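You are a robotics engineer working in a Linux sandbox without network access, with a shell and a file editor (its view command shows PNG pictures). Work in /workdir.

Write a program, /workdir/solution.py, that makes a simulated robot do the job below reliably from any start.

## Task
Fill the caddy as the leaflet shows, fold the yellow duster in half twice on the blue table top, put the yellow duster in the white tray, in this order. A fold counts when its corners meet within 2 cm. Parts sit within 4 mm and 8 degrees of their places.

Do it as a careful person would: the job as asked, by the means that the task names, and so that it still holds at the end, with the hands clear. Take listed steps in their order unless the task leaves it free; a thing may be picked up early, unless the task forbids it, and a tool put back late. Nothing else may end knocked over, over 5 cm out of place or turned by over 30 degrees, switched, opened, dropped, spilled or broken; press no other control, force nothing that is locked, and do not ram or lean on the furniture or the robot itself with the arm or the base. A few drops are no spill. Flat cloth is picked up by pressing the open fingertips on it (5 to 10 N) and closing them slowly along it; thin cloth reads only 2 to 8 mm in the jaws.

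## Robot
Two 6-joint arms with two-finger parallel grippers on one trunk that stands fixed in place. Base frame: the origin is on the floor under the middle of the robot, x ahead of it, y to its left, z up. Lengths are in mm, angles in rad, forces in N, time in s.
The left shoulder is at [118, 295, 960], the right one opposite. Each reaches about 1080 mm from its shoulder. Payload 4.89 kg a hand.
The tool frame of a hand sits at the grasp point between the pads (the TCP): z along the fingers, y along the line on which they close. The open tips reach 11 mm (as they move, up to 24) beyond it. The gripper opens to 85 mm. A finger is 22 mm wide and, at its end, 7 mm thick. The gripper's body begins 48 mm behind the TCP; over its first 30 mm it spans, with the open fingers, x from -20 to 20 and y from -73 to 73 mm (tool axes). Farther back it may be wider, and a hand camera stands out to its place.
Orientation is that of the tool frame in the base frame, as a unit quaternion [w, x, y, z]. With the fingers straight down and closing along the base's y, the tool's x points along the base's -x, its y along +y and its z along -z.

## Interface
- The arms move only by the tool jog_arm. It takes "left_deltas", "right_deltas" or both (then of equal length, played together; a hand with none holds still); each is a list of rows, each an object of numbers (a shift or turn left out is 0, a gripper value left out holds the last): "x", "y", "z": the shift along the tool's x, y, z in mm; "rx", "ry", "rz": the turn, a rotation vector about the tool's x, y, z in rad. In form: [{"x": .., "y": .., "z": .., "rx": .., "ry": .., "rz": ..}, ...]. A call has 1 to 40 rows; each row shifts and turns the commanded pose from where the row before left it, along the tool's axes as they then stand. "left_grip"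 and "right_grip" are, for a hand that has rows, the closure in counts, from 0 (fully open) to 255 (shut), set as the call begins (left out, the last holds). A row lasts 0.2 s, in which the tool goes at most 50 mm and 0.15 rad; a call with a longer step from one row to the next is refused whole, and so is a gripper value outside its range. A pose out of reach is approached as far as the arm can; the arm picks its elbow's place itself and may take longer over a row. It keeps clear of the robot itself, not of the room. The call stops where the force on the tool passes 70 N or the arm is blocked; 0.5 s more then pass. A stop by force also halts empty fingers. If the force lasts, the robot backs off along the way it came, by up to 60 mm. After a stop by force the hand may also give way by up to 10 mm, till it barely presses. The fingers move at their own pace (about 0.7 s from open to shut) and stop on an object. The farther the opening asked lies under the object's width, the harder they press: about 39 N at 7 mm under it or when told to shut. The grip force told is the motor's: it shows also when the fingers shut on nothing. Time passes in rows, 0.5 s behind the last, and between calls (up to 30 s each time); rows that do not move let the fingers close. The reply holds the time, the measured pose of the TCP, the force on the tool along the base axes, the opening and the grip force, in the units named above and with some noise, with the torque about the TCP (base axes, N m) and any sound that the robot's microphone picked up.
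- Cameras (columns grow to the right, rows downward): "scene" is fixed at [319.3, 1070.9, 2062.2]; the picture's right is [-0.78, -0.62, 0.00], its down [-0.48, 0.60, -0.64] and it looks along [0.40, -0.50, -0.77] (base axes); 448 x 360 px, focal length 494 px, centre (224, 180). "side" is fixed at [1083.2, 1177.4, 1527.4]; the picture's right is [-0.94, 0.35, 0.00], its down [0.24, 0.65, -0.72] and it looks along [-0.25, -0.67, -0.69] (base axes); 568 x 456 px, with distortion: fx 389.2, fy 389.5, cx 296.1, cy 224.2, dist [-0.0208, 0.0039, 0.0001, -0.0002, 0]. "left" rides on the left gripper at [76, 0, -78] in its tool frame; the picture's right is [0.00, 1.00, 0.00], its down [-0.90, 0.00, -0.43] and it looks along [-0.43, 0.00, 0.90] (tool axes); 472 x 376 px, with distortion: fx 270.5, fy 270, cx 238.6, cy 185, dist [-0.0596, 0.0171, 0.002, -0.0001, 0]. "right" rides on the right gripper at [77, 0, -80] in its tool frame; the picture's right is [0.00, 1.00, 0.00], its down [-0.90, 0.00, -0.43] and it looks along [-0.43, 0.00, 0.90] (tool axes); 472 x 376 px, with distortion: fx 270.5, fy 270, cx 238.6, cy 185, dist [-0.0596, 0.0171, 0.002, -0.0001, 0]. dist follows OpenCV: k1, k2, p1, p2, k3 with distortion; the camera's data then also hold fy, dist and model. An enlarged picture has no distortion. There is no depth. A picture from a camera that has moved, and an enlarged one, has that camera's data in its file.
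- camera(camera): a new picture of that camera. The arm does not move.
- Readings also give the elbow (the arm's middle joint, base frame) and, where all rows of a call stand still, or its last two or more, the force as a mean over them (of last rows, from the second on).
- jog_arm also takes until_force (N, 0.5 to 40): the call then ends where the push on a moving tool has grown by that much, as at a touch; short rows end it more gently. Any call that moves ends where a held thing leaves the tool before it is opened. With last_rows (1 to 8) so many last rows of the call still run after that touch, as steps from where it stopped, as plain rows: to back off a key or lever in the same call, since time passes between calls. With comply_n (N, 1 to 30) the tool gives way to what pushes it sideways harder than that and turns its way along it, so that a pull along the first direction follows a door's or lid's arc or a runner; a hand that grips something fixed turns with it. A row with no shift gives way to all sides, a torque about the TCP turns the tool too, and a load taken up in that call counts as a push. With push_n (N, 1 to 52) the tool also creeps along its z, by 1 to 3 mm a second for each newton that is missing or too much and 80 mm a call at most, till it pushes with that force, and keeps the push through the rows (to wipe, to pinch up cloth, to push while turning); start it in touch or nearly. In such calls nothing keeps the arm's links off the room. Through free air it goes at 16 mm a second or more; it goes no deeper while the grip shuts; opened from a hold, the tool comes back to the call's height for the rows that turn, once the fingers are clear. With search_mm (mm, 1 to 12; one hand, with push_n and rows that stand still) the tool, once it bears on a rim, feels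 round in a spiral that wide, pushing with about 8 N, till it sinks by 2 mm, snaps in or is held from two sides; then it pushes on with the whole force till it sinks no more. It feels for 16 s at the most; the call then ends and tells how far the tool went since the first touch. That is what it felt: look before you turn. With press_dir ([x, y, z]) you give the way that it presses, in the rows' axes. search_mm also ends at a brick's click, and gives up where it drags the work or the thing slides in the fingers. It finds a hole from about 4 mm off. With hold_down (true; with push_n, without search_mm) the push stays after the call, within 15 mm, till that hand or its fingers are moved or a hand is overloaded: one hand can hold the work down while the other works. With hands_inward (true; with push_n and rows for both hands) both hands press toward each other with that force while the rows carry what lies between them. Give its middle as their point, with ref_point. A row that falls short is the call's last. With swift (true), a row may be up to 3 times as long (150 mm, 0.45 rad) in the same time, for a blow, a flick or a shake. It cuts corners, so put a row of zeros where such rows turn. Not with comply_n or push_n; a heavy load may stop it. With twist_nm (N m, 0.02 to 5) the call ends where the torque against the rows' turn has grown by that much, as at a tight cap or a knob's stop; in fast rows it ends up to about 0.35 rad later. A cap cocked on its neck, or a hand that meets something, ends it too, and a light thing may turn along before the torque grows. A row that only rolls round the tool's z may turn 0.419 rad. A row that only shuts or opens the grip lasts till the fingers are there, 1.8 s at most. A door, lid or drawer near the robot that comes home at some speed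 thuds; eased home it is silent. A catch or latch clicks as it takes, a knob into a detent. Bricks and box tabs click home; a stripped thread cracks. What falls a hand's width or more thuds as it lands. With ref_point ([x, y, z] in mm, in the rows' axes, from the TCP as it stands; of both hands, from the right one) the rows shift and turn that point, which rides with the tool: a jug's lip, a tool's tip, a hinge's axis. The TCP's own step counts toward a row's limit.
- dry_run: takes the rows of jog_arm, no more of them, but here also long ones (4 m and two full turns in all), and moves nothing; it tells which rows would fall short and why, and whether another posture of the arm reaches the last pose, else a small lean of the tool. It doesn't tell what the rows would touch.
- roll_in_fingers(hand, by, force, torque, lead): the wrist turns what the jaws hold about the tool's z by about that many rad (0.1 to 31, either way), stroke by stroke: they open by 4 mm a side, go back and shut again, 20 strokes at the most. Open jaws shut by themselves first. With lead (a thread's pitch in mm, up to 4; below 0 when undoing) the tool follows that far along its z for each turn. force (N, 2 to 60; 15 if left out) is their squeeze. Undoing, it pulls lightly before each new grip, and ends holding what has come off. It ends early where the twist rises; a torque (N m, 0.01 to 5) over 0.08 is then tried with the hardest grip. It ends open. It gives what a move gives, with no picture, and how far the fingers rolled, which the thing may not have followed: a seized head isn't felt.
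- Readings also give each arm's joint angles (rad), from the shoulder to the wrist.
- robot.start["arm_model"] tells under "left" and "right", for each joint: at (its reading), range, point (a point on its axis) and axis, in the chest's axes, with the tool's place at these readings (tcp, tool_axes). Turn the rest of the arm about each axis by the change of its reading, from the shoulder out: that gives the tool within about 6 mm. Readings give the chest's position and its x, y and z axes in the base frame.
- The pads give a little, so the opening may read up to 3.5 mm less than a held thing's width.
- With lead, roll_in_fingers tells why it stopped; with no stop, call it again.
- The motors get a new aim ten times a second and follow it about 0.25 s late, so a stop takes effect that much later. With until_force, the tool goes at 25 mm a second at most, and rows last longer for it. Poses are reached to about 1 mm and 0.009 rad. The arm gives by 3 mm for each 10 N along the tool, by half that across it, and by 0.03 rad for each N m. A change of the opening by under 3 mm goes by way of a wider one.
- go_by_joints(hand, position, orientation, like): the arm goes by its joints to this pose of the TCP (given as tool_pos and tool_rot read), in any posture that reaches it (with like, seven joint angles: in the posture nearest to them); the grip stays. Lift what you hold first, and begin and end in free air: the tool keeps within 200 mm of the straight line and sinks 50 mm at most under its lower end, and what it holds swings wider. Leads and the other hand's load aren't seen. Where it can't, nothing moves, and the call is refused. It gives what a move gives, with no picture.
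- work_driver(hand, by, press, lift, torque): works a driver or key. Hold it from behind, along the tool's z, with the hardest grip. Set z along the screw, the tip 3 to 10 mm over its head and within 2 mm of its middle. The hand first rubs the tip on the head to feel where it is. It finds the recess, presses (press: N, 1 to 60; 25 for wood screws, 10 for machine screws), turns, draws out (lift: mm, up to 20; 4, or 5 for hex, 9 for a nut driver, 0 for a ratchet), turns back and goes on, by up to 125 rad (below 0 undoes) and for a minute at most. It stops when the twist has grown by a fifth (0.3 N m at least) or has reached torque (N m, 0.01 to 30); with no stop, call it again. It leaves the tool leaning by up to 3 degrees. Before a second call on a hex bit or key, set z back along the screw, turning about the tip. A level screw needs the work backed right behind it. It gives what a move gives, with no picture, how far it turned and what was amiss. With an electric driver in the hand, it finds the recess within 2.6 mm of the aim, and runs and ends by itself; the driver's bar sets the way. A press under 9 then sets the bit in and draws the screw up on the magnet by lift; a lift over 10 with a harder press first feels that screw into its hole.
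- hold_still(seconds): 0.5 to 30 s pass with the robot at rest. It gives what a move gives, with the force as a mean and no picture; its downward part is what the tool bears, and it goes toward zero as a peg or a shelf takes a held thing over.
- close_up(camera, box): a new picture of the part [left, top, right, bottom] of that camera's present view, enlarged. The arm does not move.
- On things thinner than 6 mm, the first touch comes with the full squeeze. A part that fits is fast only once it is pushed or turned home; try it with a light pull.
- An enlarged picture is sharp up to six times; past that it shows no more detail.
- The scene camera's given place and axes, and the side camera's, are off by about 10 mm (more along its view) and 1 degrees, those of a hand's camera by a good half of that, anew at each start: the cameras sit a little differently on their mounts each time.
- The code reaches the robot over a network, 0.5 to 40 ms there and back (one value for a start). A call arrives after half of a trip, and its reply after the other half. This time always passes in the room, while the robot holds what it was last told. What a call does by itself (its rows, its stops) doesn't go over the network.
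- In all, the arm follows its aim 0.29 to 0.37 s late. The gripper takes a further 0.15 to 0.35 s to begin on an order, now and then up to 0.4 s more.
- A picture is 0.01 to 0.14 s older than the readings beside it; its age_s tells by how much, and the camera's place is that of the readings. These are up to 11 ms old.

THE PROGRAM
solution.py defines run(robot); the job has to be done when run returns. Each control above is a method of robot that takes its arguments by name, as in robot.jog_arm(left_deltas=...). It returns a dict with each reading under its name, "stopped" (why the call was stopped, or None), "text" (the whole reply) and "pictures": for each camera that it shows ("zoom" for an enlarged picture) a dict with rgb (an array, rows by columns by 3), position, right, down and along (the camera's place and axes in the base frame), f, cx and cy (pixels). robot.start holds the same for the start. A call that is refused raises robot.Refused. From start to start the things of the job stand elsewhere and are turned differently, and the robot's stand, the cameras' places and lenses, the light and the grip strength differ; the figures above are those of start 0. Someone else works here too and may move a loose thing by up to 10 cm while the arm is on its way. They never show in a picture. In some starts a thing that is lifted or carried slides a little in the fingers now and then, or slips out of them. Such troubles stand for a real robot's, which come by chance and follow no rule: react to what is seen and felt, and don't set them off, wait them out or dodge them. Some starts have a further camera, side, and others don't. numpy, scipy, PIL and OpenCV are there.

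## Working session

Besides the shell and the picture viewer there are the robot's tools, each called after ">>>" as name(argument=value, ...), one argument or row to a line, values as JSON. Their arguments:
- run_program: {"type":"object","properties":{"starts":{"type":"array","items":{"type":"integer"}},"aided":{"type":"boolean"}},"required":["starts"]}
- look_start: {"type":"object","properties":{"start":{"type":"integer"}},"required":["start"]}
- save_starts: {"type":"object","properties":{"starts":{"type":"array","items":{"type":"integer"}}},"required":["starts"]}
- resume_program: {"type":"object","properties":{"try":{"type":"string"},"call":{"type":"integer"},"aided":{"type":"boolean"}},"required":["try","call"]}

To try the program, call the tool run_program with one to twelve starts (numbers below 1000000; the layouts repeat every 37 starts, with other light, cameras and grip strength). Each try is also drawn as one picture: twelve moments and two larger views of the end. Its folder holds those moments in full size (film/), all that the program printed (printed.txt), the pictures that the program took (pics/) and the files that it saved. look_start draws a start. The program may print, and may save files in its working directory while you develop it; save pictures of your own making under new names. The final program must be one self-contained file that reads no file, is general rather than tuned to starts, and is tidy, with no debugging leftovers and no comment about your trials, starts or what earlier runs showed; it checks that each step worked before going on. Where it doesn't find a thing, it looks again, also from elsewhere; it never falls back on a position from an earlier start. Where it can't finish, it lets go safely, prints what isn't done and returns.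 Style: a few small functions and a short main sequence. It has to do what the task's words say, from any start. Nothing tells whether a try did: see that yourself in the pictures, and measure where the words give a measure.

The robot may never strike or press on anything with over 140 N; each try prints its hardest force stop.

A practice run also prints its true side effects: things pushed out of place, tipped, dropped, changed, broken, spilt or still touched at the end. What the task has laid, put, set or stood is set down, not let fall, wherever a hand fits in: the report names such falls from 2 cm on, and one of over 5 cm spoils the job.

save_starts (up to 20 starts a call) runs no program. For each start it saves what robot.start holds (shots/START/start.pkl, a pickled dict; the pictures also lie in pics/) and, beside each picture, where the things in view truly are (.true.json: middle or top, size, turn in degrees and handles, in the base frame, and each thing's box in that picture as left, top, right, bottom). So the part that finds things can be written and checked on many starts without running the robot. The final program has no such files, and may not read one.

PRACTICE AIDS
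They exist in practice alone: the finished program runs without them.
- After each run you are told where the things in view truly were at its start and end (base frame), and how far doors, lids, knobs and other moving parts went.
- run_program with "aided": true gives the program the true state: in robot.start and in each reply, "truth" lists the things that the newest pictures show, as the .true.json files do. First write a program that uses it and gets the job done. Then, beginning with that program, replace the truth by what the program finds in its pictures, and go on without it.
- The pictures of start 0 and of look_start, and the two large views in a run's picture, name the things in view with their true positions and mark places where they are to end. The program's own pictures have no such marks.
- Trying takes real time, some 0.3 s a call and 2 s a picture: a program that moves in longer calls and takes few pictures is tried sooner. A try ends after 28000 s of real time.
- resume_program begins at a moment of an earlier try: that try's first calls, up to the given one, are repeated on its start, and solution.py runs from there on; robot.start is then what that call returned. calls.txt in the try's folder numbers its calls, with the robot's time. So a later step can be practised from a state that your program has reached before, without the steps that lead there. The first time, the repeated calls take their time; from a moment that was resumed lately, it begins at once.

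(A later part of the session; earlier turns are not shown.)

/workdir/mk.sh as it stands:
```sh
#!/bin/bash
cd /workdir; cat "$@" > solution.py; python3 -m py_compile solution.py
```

```bash
cd /workdir; ls; wc -l src/*.py; cat exp.py; cat lab0.py; cat dev.py
```

```text
__pycache__
dev.py
exp.py
keep
lab.py
lab0.py
lab2.py
mk.sh
old
pics
runs
shots
solution.py
src
start0
tools
view
   104 src/10_geom.py
   177 src/20_arm.py
   113 src/30_view.py
   158 src/40_shapes.py
   156 src/50_room.py
   100 src/60_parts.py
   141 src/70_plan.py
   142 src/75_look.py
   159 src/80_caddy.py
   181 src/85_hands.py
    73 src/87_lanes.py
    91 src/88_outline.py
   235 src/90_duster.py
    10 src/99_main.py
    84 src/base.py
    99 src/kin0.py
  2023 total

_MOST = 4
def where(tag, paths):
    arm = next(iter(paths)); _R.camera(camera=arm.name)
    C = true_corners(); f = level(np.cross(axis(arm.pose, 0), Z)); f = f * np.sign(f @ (tip(arm) - C.mean(axis=0)))
    log('  ' + tag, state(), 'tips', tf([tip(a) for a in paths]), *['w%.1f' % a.opening for a in paths], 'long', (C.mean(axis=0) @ f - C @ f).round().astype(int))
_follow = follow
def follow(paths, first, last=None, **k):
    caller = sys._getframe(1).f_code.co_name
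    if caller == 'put_in_tray' and first == 1: where('pinched', paths)
    r = _follow(paths, first, last, **k)
    if caller == 'put_in_tray': where({-4: 'at rim', -2: 'over', None: 'laid'}[last], paths)
    return r
Duster.lies_folded = lambda d, t: _lies(d, t) if t == 0 else (0.42 < d.share < 0.6 and d.size[0] < 185, d.share < 0.34 and d.size[1] < 190)[t - 1]
_after('see_duster', lambda d, *a: (setattr(G, 'duster', d), _R.t > (520 if d.share > 0.3 or d.ragged > 22 else 640) and (_ for _ in ()).throw(_Enough())))
def _run(robot):
    global FOLD_GENTLY
    arms, room = cloth_room(robot)
    k = ticket(arms[0].name); G.most = 17
    FOLD_GENTLY = k % 2 == 1; tilt = -0.45 if k % 3 == 2 else -0.75
    OVER_THE_RIM[1:3] = [(x, z, tilt) for x, z, _ in OVER_THE_RIM[1:3]]
    log('variant', k, 'gently', FOLD_GENTLY, 'tilt', tilt)
    fold_and_put_away(arms, room)
    sky = Skyline(room, PARTS); near = carry(room.bay, [DUSTER / 2 * X])[0]
    if _R.t < 560:
        unfold(arms[0], room, sky, G.duster, true_corners().mean(axis=0) - G.duster.middle)
        for _ in range(3): spread_out(arms, room, sky, see_duster(arms, room, sky, near), [])

# ======== cloth logging
import os, sys, json, glob
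def ticket(name=''):
    for k in range(99):
        try: os.mkdir('/tmp/queue/%s%d' % (name, k)); return k
        except FileExistsError: pass
G = SimpleNamespace(room=None, arms=None, rounds=0, most=7)
def true_corners(): return np.array((_R.truth.get('yellow duster') or {}).get('own_corners') or np.zeros((4, 3)), float)
def tf(p, n=3): return str(local(G.room.table, np.asarray(p)[..., :3])[..., :n].round().astype(int).tolist()).replace(' ', '').replace('],[', ' ').replace('[[', '[').replace(']]', ']')
def state():
    C = true_corners()
    if not C.any(): return ''
    d = np.sort(norm(C[:, None] - C)[np.triu_indices(4, 1)])
    return tf(C) + (' SPREAD %d' % d[-1] if d[-1] < 90 else ' GAPS %d %d' % tuple(d[:2]) if d[1] < 70 else '')
def tip(arm): return carry(arm.pose, [finger_tip(arm.opening) * Z])[0]
def peek(arms, width=70):
    for arm in arms:
        lens = arm.lens; p = local(arm.pose @ arm.camera_in_tool, tip(arm)); size = np.array(lens['rgb'].shape[1::-1])
        m = np.array([lens['cx'], lens['cy']]) + lens['f'] * p[:2] / p[2]; half = size * min(0.999, lens["f"] * width / p[2] / size[1]) / 2
        m = np.clip(m, half, size - half); _R.close_up(camera=arm.name, box=np.r_[m - half, m + half].tolist())
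_lies = Duster.lies_folded
def _seen(d, arms, room, *a):
    G.room, G.arms = room, arms
    log('SEE %.2f' % d.share, d.size.round(), d.sides.round().astype(int), 'cuts', d.cuts.round().astype(int), 'rag %d' % d.ragged, 'TRI' * bool(d.legs()), *['F%d' % t for t in range(3) if _lies(d, t)], state(), norm(true_corners() - np.roll(true_corners(), 1, 0)).round().astype(int) if d.share > 0.58 else '')
    G.rounds += 1
    if G.rounds >= G.most: raise _Enough()
def _easy(r, sky, ch):
    p, w = r
    if G.room: log(' way', sys._getframe(2).f_code.co_name, ''.join(a.name[0] for a in p), tf(w[0], 2), tf(w[-1], 2), 'lean', [[int(np.degrees(np.arccos(min(1, -q[k][2, 2])))) for k in (0, -1)] for q in p.values()])
if 'OFFLINE' not in os.environ:
    _after('see_duster', _seen); _after('easiest', _easy)
    _after('pinch', lambda r, paths, *a, **k: (log(' w', *['%.1f/%d' % (a.opening, a.readings[a.name + '_gripper_force']) for a in paths])))
    _after('can_move', lambda r, p: r or log(' dry run says no'))
    _after('draw_out', lambda r, paths, k: log(' span %d' % norm(np.subtract(*map(tip, paths)))))
    _after('find_tray', lambda r, arm, room, sky: log(' tray', tf(at(room.tray)), 'corners in it', local(room.tray, true_corners())[:, :2].round().astype(int).tolist()))
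def true_parts():
    for part in PARTS:
        t = _R.truth.get(part.name); h = part.shape.height
        part.pose = t and pose(t['centre'], np.radians(t['yaw'] + 90) * Z) @ pose(turn=(t['tilt'] > 45) * np.pi / 2 * X) @ pose(-h / 2 * Z)
def clear_parts(arm, room):
    spots = [room.table @ pose((-260 + 55 * (k % 5), 440 + 60 * (k // 5), 0) if arm.side > 0 else (170 + 60 * (k // 5), -250 - 60 * (k % 5), 0)) for k in range(7)]
    for part in sorted([p for p in PARTS if p.pose is not None], key=lambda p: -middle_of(p)[2]):
        if local(room.table, middle_of(part))[1] > 205: continue
        c = middle_of(part); low = part.pose[2, 2] < 0.7
        hold = frame(c * [1, 1, 0] + (760 + 4 if low else c[2] + part.shape.height / 2 - 2) * Z, axis(part.pose, 2) if low else axis(part.pose, 0), -Z)
        if abs(arm.roll(hold)) > 1.6: hold = hold @ pose(turn=np.pi * Z)
        sky = Skyline(room, PARTS); travel(arm, sky, shifted(hold, 70 * Z), opening=68, speed=240); arm.go(hold); arm.grip(0); part.pose = None
        goal = shifted(hold, (at(spots.pop(0)) - c) * [1, 1, 0])
        try:
            arm.go(arm.within_reach(shifted(hold, 170 * Z)), shifted(goal, 170 * Z), shifted(goal, 12 * Z), speed=240)
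            arm.go(shifted(goal, -12 * Z), speed=25, until_force=3)
        except Trouble: pass
        arm.go(shifted(arm.pose, 3 * Z)); arm.grip(arm.opening + 12); arm.go(shifted(arm.pose, 150 * Z), speed=240)
def cloth_room(robot):
    readings = dict(robot.start); arms = [Arm(robot, name, readings) for name in ("left", "right")]
    table = find_table(robot, arms); arms = sorted(arms, key=lambda arm: norm(arm.shoulder - at(table)))
    park(arms[1]); room = explore(arms[0], table); true_parts(); clear_parts(arms[0], room)
    G.room, G.arms = room, arms
    pickle.dump((arms[0].name, arms[0].mount_error, arms[0].balance, {k: v for k, v in room.__dict__.items() if k not in ('chart', 'fine')}, robot.start['arm_model'], robot.start['pictures'], {k: v for k, v in robot.start.items() if k not in ('pictures', 'truth', 'text')}), open('state.pkl', 'wb'))
    return arms, room
def resumed_room(robot, d):
    name, me, bal, rd, _, pics, st = pickle.load(open('/workdir/runs/%s/state.pkl' % d, 'rb'))
    now = robot.start; robot.start = dict(st, pictures=pics); readings = dict(robot.start)
    arms = sorted([Arm(robot, n, readings) for n in ('left', 'right')], key=lambda a: a.name != name)
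    readings.update({k: v for k, v in now.items() if k != 'pictures'})
    arms[0].mount_error, arms[0].balance = me, bal; room = Room(rd['table']); room.__dict__.update(rd)
    room.duster = room.duster * False; room.bay = find_bay(room); G.room, G.arms = room, arms
    return arms, room


# ======== development harness (not part of the final program)
import pickle, time, traceback, builtins, functools
_run = run
np.set_printoptions(suppress=True, precision=1, linewidth=200)
def _offline(r): return type(r).__name__ == 'Replay'
class _Rec:
    def __init__(s, robot):
        s.robot, s.Refused, s.start, s.calls, s.truth, s.t = robot, robot.Refused, robot.start, [], {}, 0
        s.f = open('rec.pkl', 'wb') if not _offline(robot) else None
        s.keep('start', {}, robot.start)
    def keep(s, name, k, r):
        s.calls.append(name); s.t = r.get('time_s', s.t)
        for t in r.get('truth') or []:
            o = s.truth.get(t['name']); c = lambda t: np.array(t.get('centre', t.get('top')), float)
            if o and norm(c(t) - c(o)) > 4 and t['name'] != _HELD[0] and _L and 'duster' not in t['name']: log('  moved', t['name'], c(t) - c(o), t.get('tilt'))
            s.truth[t['name']] = t
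        if r.get('stopped') and 'as much as was asked' not in r['stopped'] and _L: log('  stop:', r['stopped'][:110])
        if s.f:
            r = dict(r, text=r.get('text', '')[:300] if r.get('stopped') or k.get('search_mm') else ''); r['truth'] = [{q: t.get(q) for q in ('name', 'centre', 'top', 'yaw', 'tilt', 'own_corners', 'lies_open', 'top_z') if q in t} for t in r.get('truth') or []]; k = {q: (len(v) if q.endswith('deltas') else v) for q, v in k.items()}; r['pictures'] = {n: dict(p, rgb=None) for n, p in (r.get('pictures') or {}).items()}
            pickle.dump((name, k, r), s.f); s.f.flush()
    def __getattr__(s, name):
        def call(**k):
            try: r = getattr(s.robot, name)(**k)
            except s.Refused as e:
                s.keep(name, k, {'refused': str(e)}); raise
            s.keep(name, k, r); return r
        return call
_R = None; _L = None; _HELD = [None]
def log(*a):
    _L.write('%5.0f #%d ' % (_R.t, len(_R.calls) - 1) + ' '.join(('%.2f' % x) if isinstance(x, float) else str(x) for x in a) + '\n'); _L.flush()
_TROUBLES = [0]
class _Enough(BaseException): pass
def print(*a):
    log('!!', *a); _TROUBLES[0] += 1
    if _TROUBLES[0] >= _MOST and not _offline(_R.robot): raise _Enough()
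_MOST = 4
def _err(part, T=None):
    T = part.pose if T is None else T; t = _R.truth.get(part.name)
    if T is None or not t: return '-'
    c = carry(T, [[0, 0, part.shape.height / 2]])[0]; tilt = np.degrees(np.arccos(np.clip(T[2, 2], -1, 1)))
    return '%s/%.0f(%d)' % (c - t['centre'] if norm(c - t['centre']) > 1.8 else 'ok', tilt, t['tilt'])
def _after(name, f):
    g = globals()[name]
    @functools.wraps(g)
    def h(*a, **k):
        r = g(*a, **k); f(r, *a, **k); return r
    globals()[name] = h
_after('explore', lambda r, arm, t: log('room', at(r.table), np.degrees(bearing(axis(r.table, 0))), 'caddy', at(r.caddy) - _R.truth.get('track care caddy', {}).get('centre', 0), 'mount', at(arm.mount_error)))
_after('survey', lambda r, *a, **k: log('survey', *[p.name.replace('wheel ', '')[:4] + ':' + _err(p) for p in PARTS if not p.placed and (p.pose is None or not _R.truth.get(p.name) or norm(middle_of(p) - _R.truth[p.name]['centre']) > 4)]))
_after('inspect', lambda r, arm, room, p: log('inspect', p.name, len(r), _err(p)))
_after('plan_transfer', lambda r, *a: (not r or r.cost > 4) and log('plan', *([r.cost, 'tilts', int(np.degrees(np.arccos(min(1, -(r.start @ r.hold)[2, 2])))), int(np.degrees(np.arccos(min(1, -(r.goal @ r.hold)[2, 2])))), 'open', r.pick_opening, r.place_opening] if r else [None])))
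_after('pick', lambda r, arm, room, p, *a: _HELD.__setitem__(0, p.name))
_c = [None]
def _tc(r, room, views, *a):
    if not r and len(views) > 2 or (_c[0] is not None and room.caddy is not _c[0]): log('caddy', r, len(views), at(room.caddy) - _R.truth.get('track care caddy', {}).get('centre', 0))
    _c[0] = room.caddy
_after('track_caddy', _tc)
_after('lower', lambda r, arm, t: at(arm.pose)[2] - at(t)[2] > 3 and log('lowered', at(arm.pose)[2] - at(t)[2]))
_after('seen_hold', lambda r, arm, p, hold: (r is not hold or not _err(p, arm.pose @ np.linalg.inv(r)).startswith('ok')) and log('hold', step_between(r, hold) * [1, 1, 1, 57, 57, 57] if r is not hold else 'kept', 'true', _err(p, arm.pose @ np.linalg.inv(r))))
_after('seen_seated', lambda r, arm, room, p: log('seated', r, _err(p)))
_after('put_aside', lambda r, arm, room, p, *a: log('aside', p.name, r))
def run(robot):
    global _R, _L
    _L = open('log.txt' if not _offline(robot) else '/tmp/replay_log.txt', 'w'); _R = _Rec(robot)
    try: _run(_R)
    except _Enough: pass
    except Exception:
        log(traceback.format_exc()[-900:])
        if _offline(robot): raise
    log('end, cpu', time.process_time()); _L.close(); _R.f and _R.f.close()
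```

```bash
cd /workdir; cat src/90_duster.py
```

```text
# ---------------------------------------------------------------- spreading, folding and putting away the duster

INSET, CORNER_OPENING, FOLD_OPENING = 23, 42, 45
FOLD_GENTLY = True
ANY_LAYERS, ONE_LAYER, SEVERAL_LAYERS = (0.9, 15), (0.9, 6.5), (2.3, 9)
SHEET_ENDS, FOLD_ENDS = (325, *range(245, 139, -15)), (185, 172, 160, 145, 130)


def corner_grips(room, duster, tips, aside=0):
    """Steps that pinch a ridge across each of these tips."""
    outward = duster.outward[tips]
    return grips(room, duster.tips[tips] - 11 * outward + np.cross(Z, outward) * np.reshape(aside, (-1, 1)), outward)


def put_down(arms, room, sky):
    """After a mishap, let go of the duster where it lies, or first lay it on the table with a hand that still holds it."""
    holding = [arm for arm in arms if holds_cloth(arm) and at(arm.pose)[2] > sky.base + 60][:1]
    let_loose([arm for arm in arms if arm not in holding], 40)
    for arm in holding:
        park(arms[arm is arms[0]])
        start = steps_at(carry(arm.pose, [finger_tip(0) * Z]) + 30 * Z, bearing(axis(arm.pose, 1)))
        try:
            follow(easiest(sky, [(0, [arm], way) for way in trailing(start, diagonal(room, arm.side))])[0], 1, speed=150)
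        except Trouble:
            spots = np.r_[[at(arm.pose) * (1, 1, 0) + (sky.base + 400) * Z], stops_of(room.bay, ONTO_A_HEAP)]
            leaning = unit(0.5 * level(spots[-1] - arm.shoulder) - Z)
            arm.go(*(arm.within_reach(arm.rolled(spot, leaning, arm.roll(arm.pose))) for spot in spots), speed=150)
        let_loose([arm], 40)


def fetch(arm, room, sky, holds, opening):
    """Take the duster by one of these holds, and lay it out along the bay's diagonal."""
    lane = diagonal(room, arm.side)
    paths, _ = easiest(sky, [(cost + k, [arm], way) for cost, start in holds for k, way in enumerate(trailing(start, lane))])
    pinch(paths, opening, ANY_LAYERS)
    follow(paths, 1, 3, speed=170)
    follow(paths, 3, speed=130)
    let_loose([arm], CORNER_OPENING)


def unfold(arm, room, sky, duster, opens):
    """Open a fold that is not good enough: a narrow pinch takes only its top corner."""
    tip, out = duster.corner(opens)
    fetch(arm, room, sky, [(inset, grips(room, tip[None] - inset * out, out)) for inset in (32, 50)], 26)


def lay_as_triangle(arms, room, sky, duster):
    """Lift the duster by two crisp tips far apart, draw it out between them, and lay it down folded on that line."""
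    side, choices = arms[0].side, []
    for ends in map(list, permutations(range(len(duster.tips)), 2)):
        apart = norm(np.subtract(*duster.tips[ends]))
        if apart > 150:
            start = corner_grips(room, duster, ends, [7 * arm.side for arm in arms])
            way = laying(start, 405, diagonal(room, -side), side, FROM_THE_DIAGONAL)
            choices.append((20 * duster.bluntness[ends].sum() - apart / 8, arms, way))
    paths, _ = easiest(sky, choices)
    pinch(paths, CORNER_OPENING, ANY_LAYERS)
    follow(paths, 1, 3, speed=170)
    draw_out(paths, 3)
    follow(paths, 4, speed=130)
    let_loose(arms, CORNER_OPENING)


def leg_holds(room, duster):
    """Holds on a triangle. Along the leg to its sharper end one layer stands out: one hand takes the very edge of that
    near the apex, the other takes an end of the fold."""
    legs = sorted(duster.legs(), key=lambda leg: leg[1])
    apex, along = legs[0][2], unit(legs[0][0] - legs[0][2])
    for (end, _, _), (cost, inset, slack, span) in zip(legs, ((0, 29, 21, DUSTER - 68), (10, 13, 0, DUSTER - 25))):
        inward = unit(duster.middle - end)
        start = grips(room, np.array([apex + inset * along, end + 16 * inward]), np.array([along, -inward]))
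        yield cost, start, np.outer((slack, 0), along), span


def edge_holds(room, duster):
    """Holds on an open duster: each hand takes up one of its edges near a corner. A hem only opens where it hangs at
    the bottom, so the edge should be one of full length, and best the one that trailed last time."""
    for k in range(4):
        ends, along = duster.corners[[k - 1, k]], unit(duster.corners[k] - duster.corners[k - 1])
        inward = unit(np.cross(along, np.cross(duster.middle - ends[0], along)))
        start = grips(room, ends + np.outer((INSET, -INSET), along) + 13 * inward, inward)
        short = max(DUSTER - 6 - duster.sides[[k - 1, k - 3]].mean(), 0)
        yield 2 * short - 12 * inward @ axis(room.bay, 0), start, np.zeros((2, 3)), DUSTER - 2 * INSET


def slide(arm, room, sky, start, goal):
    """Press on the duster at one pose on the table, and slide it to another."""
    turn = wrapped(bearing(axis(goal, 0)) - bearing(axis(start, 0)))
    first = grips(room, at(start)[None], axis(start, 1))
    path = easiest(sky, [(0, [arm], [first, first + np.r_[(at(goal) - at(start))[:2], 0, turn, 0]])])[0][arm]
    touch_down({arm: path}, FULLY_OPEN)
    arm.go(shifted(path[1], at(arm.pose) - at(path[0])), speed=60, push_n=4)
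    let_loose([arm], FULLY_OPEN)


def slide_in(arms, room, sky, end, wanted, behind):
    """Where the hands could not draw the duster far enough into the bay, slide it the rest of the way."""
    if end < wanted - 1:
        park(arms[1])
        slide(arms[0], room, sky, *room.bay @ pose(np.outer((end - behind, wanted - behind), X)))


def lay_as_sheet(arms, room, sky, holds):
    """Lift the duster by two neighbouring corners, and draw it over the table's edge into the bay."""
    choices = []
    for cost, start, slack, span in holds:
        for order, end in product(([0, 1], [1, 0]), SHEET_ENDS):
            way = laying(start[order], span, room.bay, arms[0].side, as_a_sheet(end))
            way[1:3, :, :3] += slack[order]
            choices.append((cost - min(end, 260) / 10, arms, way))
    paths, way = easiest(sky, choices)
    pinch(paths, CORNER_OPENING, ANY_LAYERS)
    follow(paths, 1, 3, speed=170)
    draw_out(paths, 3)
    follow(paths, 4, -2, speed=130)
    jog(still(arms), opening=18)
    follow(paths, -2, speed=70)
    lift_clear(arms)
    slide_in(arms, room, sky, local(room.bay, way[-3, 0, :3])[0], SHEET_ENDS[0], 70)


def pat_corners(arm, room, sky, duster):
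    """Press down the corners that the fingers have left curled."""
    for corner in duster.corners[np.argsort(bearing(duster.corners - duster.middle))]:
        out = level(corner - duster.middle)
        ways = [[grips(room, (corner - inset * out)[None], heading(bearing(out) + turn)) + (0, 0, z, 0, 0)
                 for inset, z in ((20, 0), (48, 30), (22, 8))] for turn in np.arange(4) * np.pi / 4]
        with suppress(Trouble):
            path = easiest(sky, [(k, [arm], way) for k, way in enumerate(ways)])[0][arm]
            travel(arm, sky, path[1], opening=12, speed=240, low=True)
            arm.go(path[2], speed=80)
            arm.go(shifted(path[0], -12 * Z), speed=25, until_force=9)
            arm.go(shifted(arm.pose, 40 * Z))


def spread_out(arms, room, sky, duster, shapes):
    """Get the duster one step nearer to lying flat; where it keeps coming out in the same shape, begin anew."""
    shape, patience = ("triangle", 2) if duster.legs() else ("open", 6) if duster.share > 0.55 else ("heap", 1)
    shapes.append(shape)
    with suppress(OutOfReach):
        if shapes[-patience - 1:].count(shape) <= patience:
            if shape == "heap":
                return lay_as_triangle(arms, room, sky, duster)
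            return lay_as_sheet(arms, room, sky, (leg_holds if shape == "triangle" else edge_holds)(room, duster))
    shapes.clear()
    holds = [(5 * bluntness, corner_grips(room, duster, [k])) for k, bluntness in enumerate(duster.bluntness)]
    fetch(arms[0], room, sky, [*holds, (50, grips(room, duster.middle[None], axis(room.bay, 1)))], CORNER_OPENING)


def fold(arms, room, sky, duster, opens):
    """Lift the duster by the line on which it is to be folded, and draw it, hanging in half, onto the table. Takes and
    returns the way in which its loose edges lie from its middle."""
    choices = []
    for corners, cuts in ((np.roll(duster.corners, k, axis=0), np.roll(duster.cuts, k)) for k in range(4)):
        a, b = corners[:2].mean(axis=0), corners[2:].mean(axis=0)
        across = (norm(corners[0] - corners[1]) + norm(corners[2] - corners[3])) / 2
        on_top = arms[0].side * np.cross(a - b, corners - b)[:, 2] > 0
        start = grips(room, np.array([a, b]) + np.outer((INSET, -INSET), unit(b - a)), np.cross(Z, b - a))
        span = norm(b - a) * 1.02 - 2 * INSET
        cost = abs(across - DUSTER) / 5 + cuts[on_top].max() / 5 + 2 * abs(unit(b - a) @ axis(room.bay, 0))
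        for end in FOLD_ENDS if across > 0.8 * DUSTER else ():
            choices.append((cost - end / 15, arms, laying(start, span, room.bay, arms[0].side, as_a_fold(end))))
    paths, way = easiest(sky, choices)
    pinch(paths, FOLD_OPENING, ONE_LAYER if duster.share > 0.7 else SEVERAL_LAYERS, evenly=True, gently=FOLD_GENTLY or duster.share > 0.7)
    follow(paths, 1, 7, speed=130)
    follow(paths, 7, speed=80)
    let_loose(arms, 22, backward=True)
    slide_in(arms, room, sky, local(room.bay, way[-1, 0, :3])[0], FOLD_ENDS[1], 30)
    first, last = (level(way[k, 0, :3] - way[k, 1, :3]) for k in (0, -1))
    return (opens @ first) * last - axis(room.bay, 0)


def find_tray(arm, room, sky):
    view = look(arm, room.table, at(room.tray), (-60, 0, 450), sky=sky)
    room.tray = locate([view], "white", TRAY_HALF, Chart(room.tray, (260, 260), 4))


def put_in_tray(arm, room, sky, duster, crease):
    """Tow the square into the tray by its last crease, which lies this way; returns the angle by which it has turned."""
    middle, out = duster.side(crease)
    start, choices = grips(room, middle[None] - 19 * out, out) + (0, 0, 0, 0, 0.12), []
    for lane in room.tray @ pose((4 - TRAY_HEIGHT) * Z, np.outer(np.arange(4) * np.pi / 2, Z)):
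        way = towing(start, lane)
        swept = way[2:-len(OVER_THE_RIM), 0, :3]
        blocked = np.mean(~room.on(swept, "table") | (sky.top(swept, 40) > sky.base + 12))
        choices.append((np.abs(np.diff(way[:, 0, 3])).sum() + norm(np.diff(swept, axis=0)).sum() / 100 + 20 * blocked, [arm], way))
    paths, way = easiest(sky, choices)
    pinch(paths, 48, SEVERAL_LAYERS, evenly=True)
    follow(paths, 1, -4, speed=90)
    follow(paths, -4, -2, speed=90)
    follow(paths, -2, speed=90)
    let_loose(paths, 22, backward=True)
    return way[-1, 0, 3] - way[0, 0, 3]


def in_the_tray(room, duster):
    return outside(local(room.tray, duster.outline), TRAY_HALF).max() < -3


def fold_and_put_away(arms, room):
    """Look at the duster, take the step that its shape calls for, and so on till it lies folded in the tray."""
    room.duster[:], room.bay = False, find_bay(room)
    middle, crease = carry(room.bay, [DUSTER / 2 * X])[0], None
    near, made, shapes, patted, opens = middle, 0, [], False, np.zeros(3)
    for _ in range(30):
        sky = Skyline(room, PARTS)
        try:
            duster = see_duster(arms, room, sky, near, 2 + 3 * made)
            folds = max((times for times in range(made + 1) if duster.lies_folded(times)), default=None)
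            spoilt, near, made = made > 0 and folds is None and duster.share < 0.6, middle, folds or 0
            if spoilt:
                unfold(arms[0], room, sky, duster, opens)
            elif duster.share > 0.97 and duster.ragged < 22 and not patted:
                patted = True
                pat_corners(arms[0], room, sky, duster)
            elif folds is None:
                patted = False
                spread_out(arms, room, sky, duster, shapes)
            elif folds < 2:
                made += 1
                opens, crease = fold(arms, room, sky, duster, opens * folds), axis(room.bay, 0)
                shapes.clear()
            else:
                find_tray(arms[0], room, sky)
                if in_the_tray(room, duster):
                    return
                turn = pose(turn=put_in_tray(arms[0], room, sky, duster, crease) * Z)
                (opens, crease), near = carry(turn, [opens, crease]), at(room.tray)
        except Trouble as trouble:
            print(trouble)
            with suppress(Trouble):
                put_down(arms, room, sky)
    print("the duster does not lie folded twice in the tray")
```

```bash
cd /workdir; ./mk.sh src/[0-9]*.py dev.py lab0.py exp.py; rm -rf /tmp/queue; mkdir /tmp/queue; python3 -c "import solution"; cat src/87_lanes.py
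```

```text
# ---------------------------------------------------------------- where to lay cloth
# A lane is a pose on the table along whose x axis the hands draw the cloth that trails behind them.
# A profile lists for each step the x and z in the lane, and how far the palms tip forward.

DUSTER = 328
FROM_A_CORNER = [(-220, 460, 0), (-90, 395, 0), (45, 295, 0), (165, 155, 0), (222, 10, 0)]
OVER_THE_RIM = [(-95, 72, -0.4), (-35, 62, -0.75), (22, 46, -0.75), (44, 26, -0.25), (56, 12, 0.1)]
ONTO_A_HEAP = [(130, 400, 0), (130, 150, 0), (110, 45, 0)]
FROM_THE_DIAGONAL = [(-290, 255, 0), (-290, 235, 0), (-220, 190, 0), (-108, 100, 0), (0, 10, 0)]


def as_a_fold(end):
    """The profile that lets the doubled duster hang free in front of the table, and draws it over the edge."""
    return [(-55, DUSTER / 2 + 25, 0), (-55, 50, 0), (10, 36, 0.2), (end, 11, 0.4)]


def as_a_sheet(end):
    """The profile that draws the open duster over the table's edge, and then strokes its held edge forward."""
    return [(-55, DUSTER + 5, 0), (-55, 50, 0), (10, 40, 0), (end - 50, 33, 0), (end, 8, 0), (end + 20, 5, 0), (end + 40, 36, 0)]


def find_bay(room):
    """The lane from the table's front edge, near the board, in which the open duster finds room."""
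    points = room.chart.points
    bad = 2 * room.on(points, "board") + 3 * room.on(points, "tray") + 4 * ~room.on(points, "table")
    bad = ndimage.gaussian_filter(bad + 10.0 * (room.on(points, "caddy") | room.clutter), 3)
    patch = grid(np.linspace(30, DUSTER + 20, 12), np.linspace(-1, 1, 61) * (DUSTER / 2 + 10), [0])
    poses = room.table @ pose(grid([-TABLE_HALF[0]], np.arange(-400, 400, 4), [0]))
    costs = room.chart.read(bad, carry(poses, patch)).mean(axis=1) + norm(at(poses) - at(room.board)) / 2000
    return poses[costs.argmin()]


def diagonal(room, side):
    """The lane through the middle of the bay that heads for its far corner on this side."""
    return room.bay @ pose((DUSTER / 2 + 22) * X, side * np.pi / 4 * Z)


def stops_of(lane, profile):
    return carry(lane, np.insert(np.array(profile)[:, :2], 1, 0, axis=1))


def trailing(start, lane):
    """The two ways on which one hand lifts the cloth by a corner, turns that corner ahead and lays it out behind."""
    stops, turn = stops_of(lane, FROM_A_CORNER), wrapped(bearing(axis(lane, 1)) - start[0, 3])
    lift = [start, np.c_[start[:, :2], stops[0, 2] - 100, start[:, 3:]]]
    return [lift + [steps_at(stop[None], start[:, 3] + by) for stop in stops] for by in (turn, turn - 2 * np.pi * np.sign(turn))]


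def towing(start, lane):
    """The way on which one hand tows the flat square by its front edge, like a trailer, round to the tray and over its rim."""
    first, last = start[0, :3] - 85 * heading(start[0, 3]), carry(lane, [(-200, 0, 0)])[0]
    bend = 0.4 * norm(last - first)
    curve = BPoly(np.array([first, first + bend * heading(start[0, 3]), last - bend * axis(lane, 0), last])[:, None], [0, 1])
    t = np.linspace(0, 1, 9)
    ahead = level(curve(t, 1))
    bearings = start[0, 3] + np.unwrap(wrapped(bearing(ahead) - start[0, 3]))
    round_the_bend = steps_at(curve(t) + 75 * ahead + np.outer(np.minimum(30 + 55 * t, 72), Z), bearings, -0.3 * t)
    over_the_rim = steps_at(stops_of(lane, OVER_THE_RIM), bearings[-1], np.array(OVER_THE_RIM)[:, 2])
    return np.r_[start, start + (0, 0, 25, 0, 0), round_the_bend[1:], over_the_rim][:, None]


def laying(start, span, lane, side, profile):
    """The way on which two hands lift the cloth, part to this span, turn square to the lane and follow the profile."""
    middle, line = start[:, :3].mean(axis=0), bearing(start[0, :3] - start[1, :3])
    stops, turn = stops_of(lane, profile), wrapped(bearing(side * axis(lane, 1)) - line)
    top, closing = np.r_[middle[:2], stops[0, 2]], start[:, 3]
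    way = [start + (0, 0, z, 0, 0) for z in (0, 60, top[2] - middle[2])]
    way += [steps_at(pair(top + t * (stops[0] - top), line + t * turn, span), closing + t * turn) for t in (0, 0.5)]
    forward = heading(closing + turn) @ axis(lane, 0)
    return np.array(way + [steps_at(pair(stop, line + turn, span), closing + turn, tilt * forward)
                           for stop, (_, _, tilt) in zip(stops, profile)])
```

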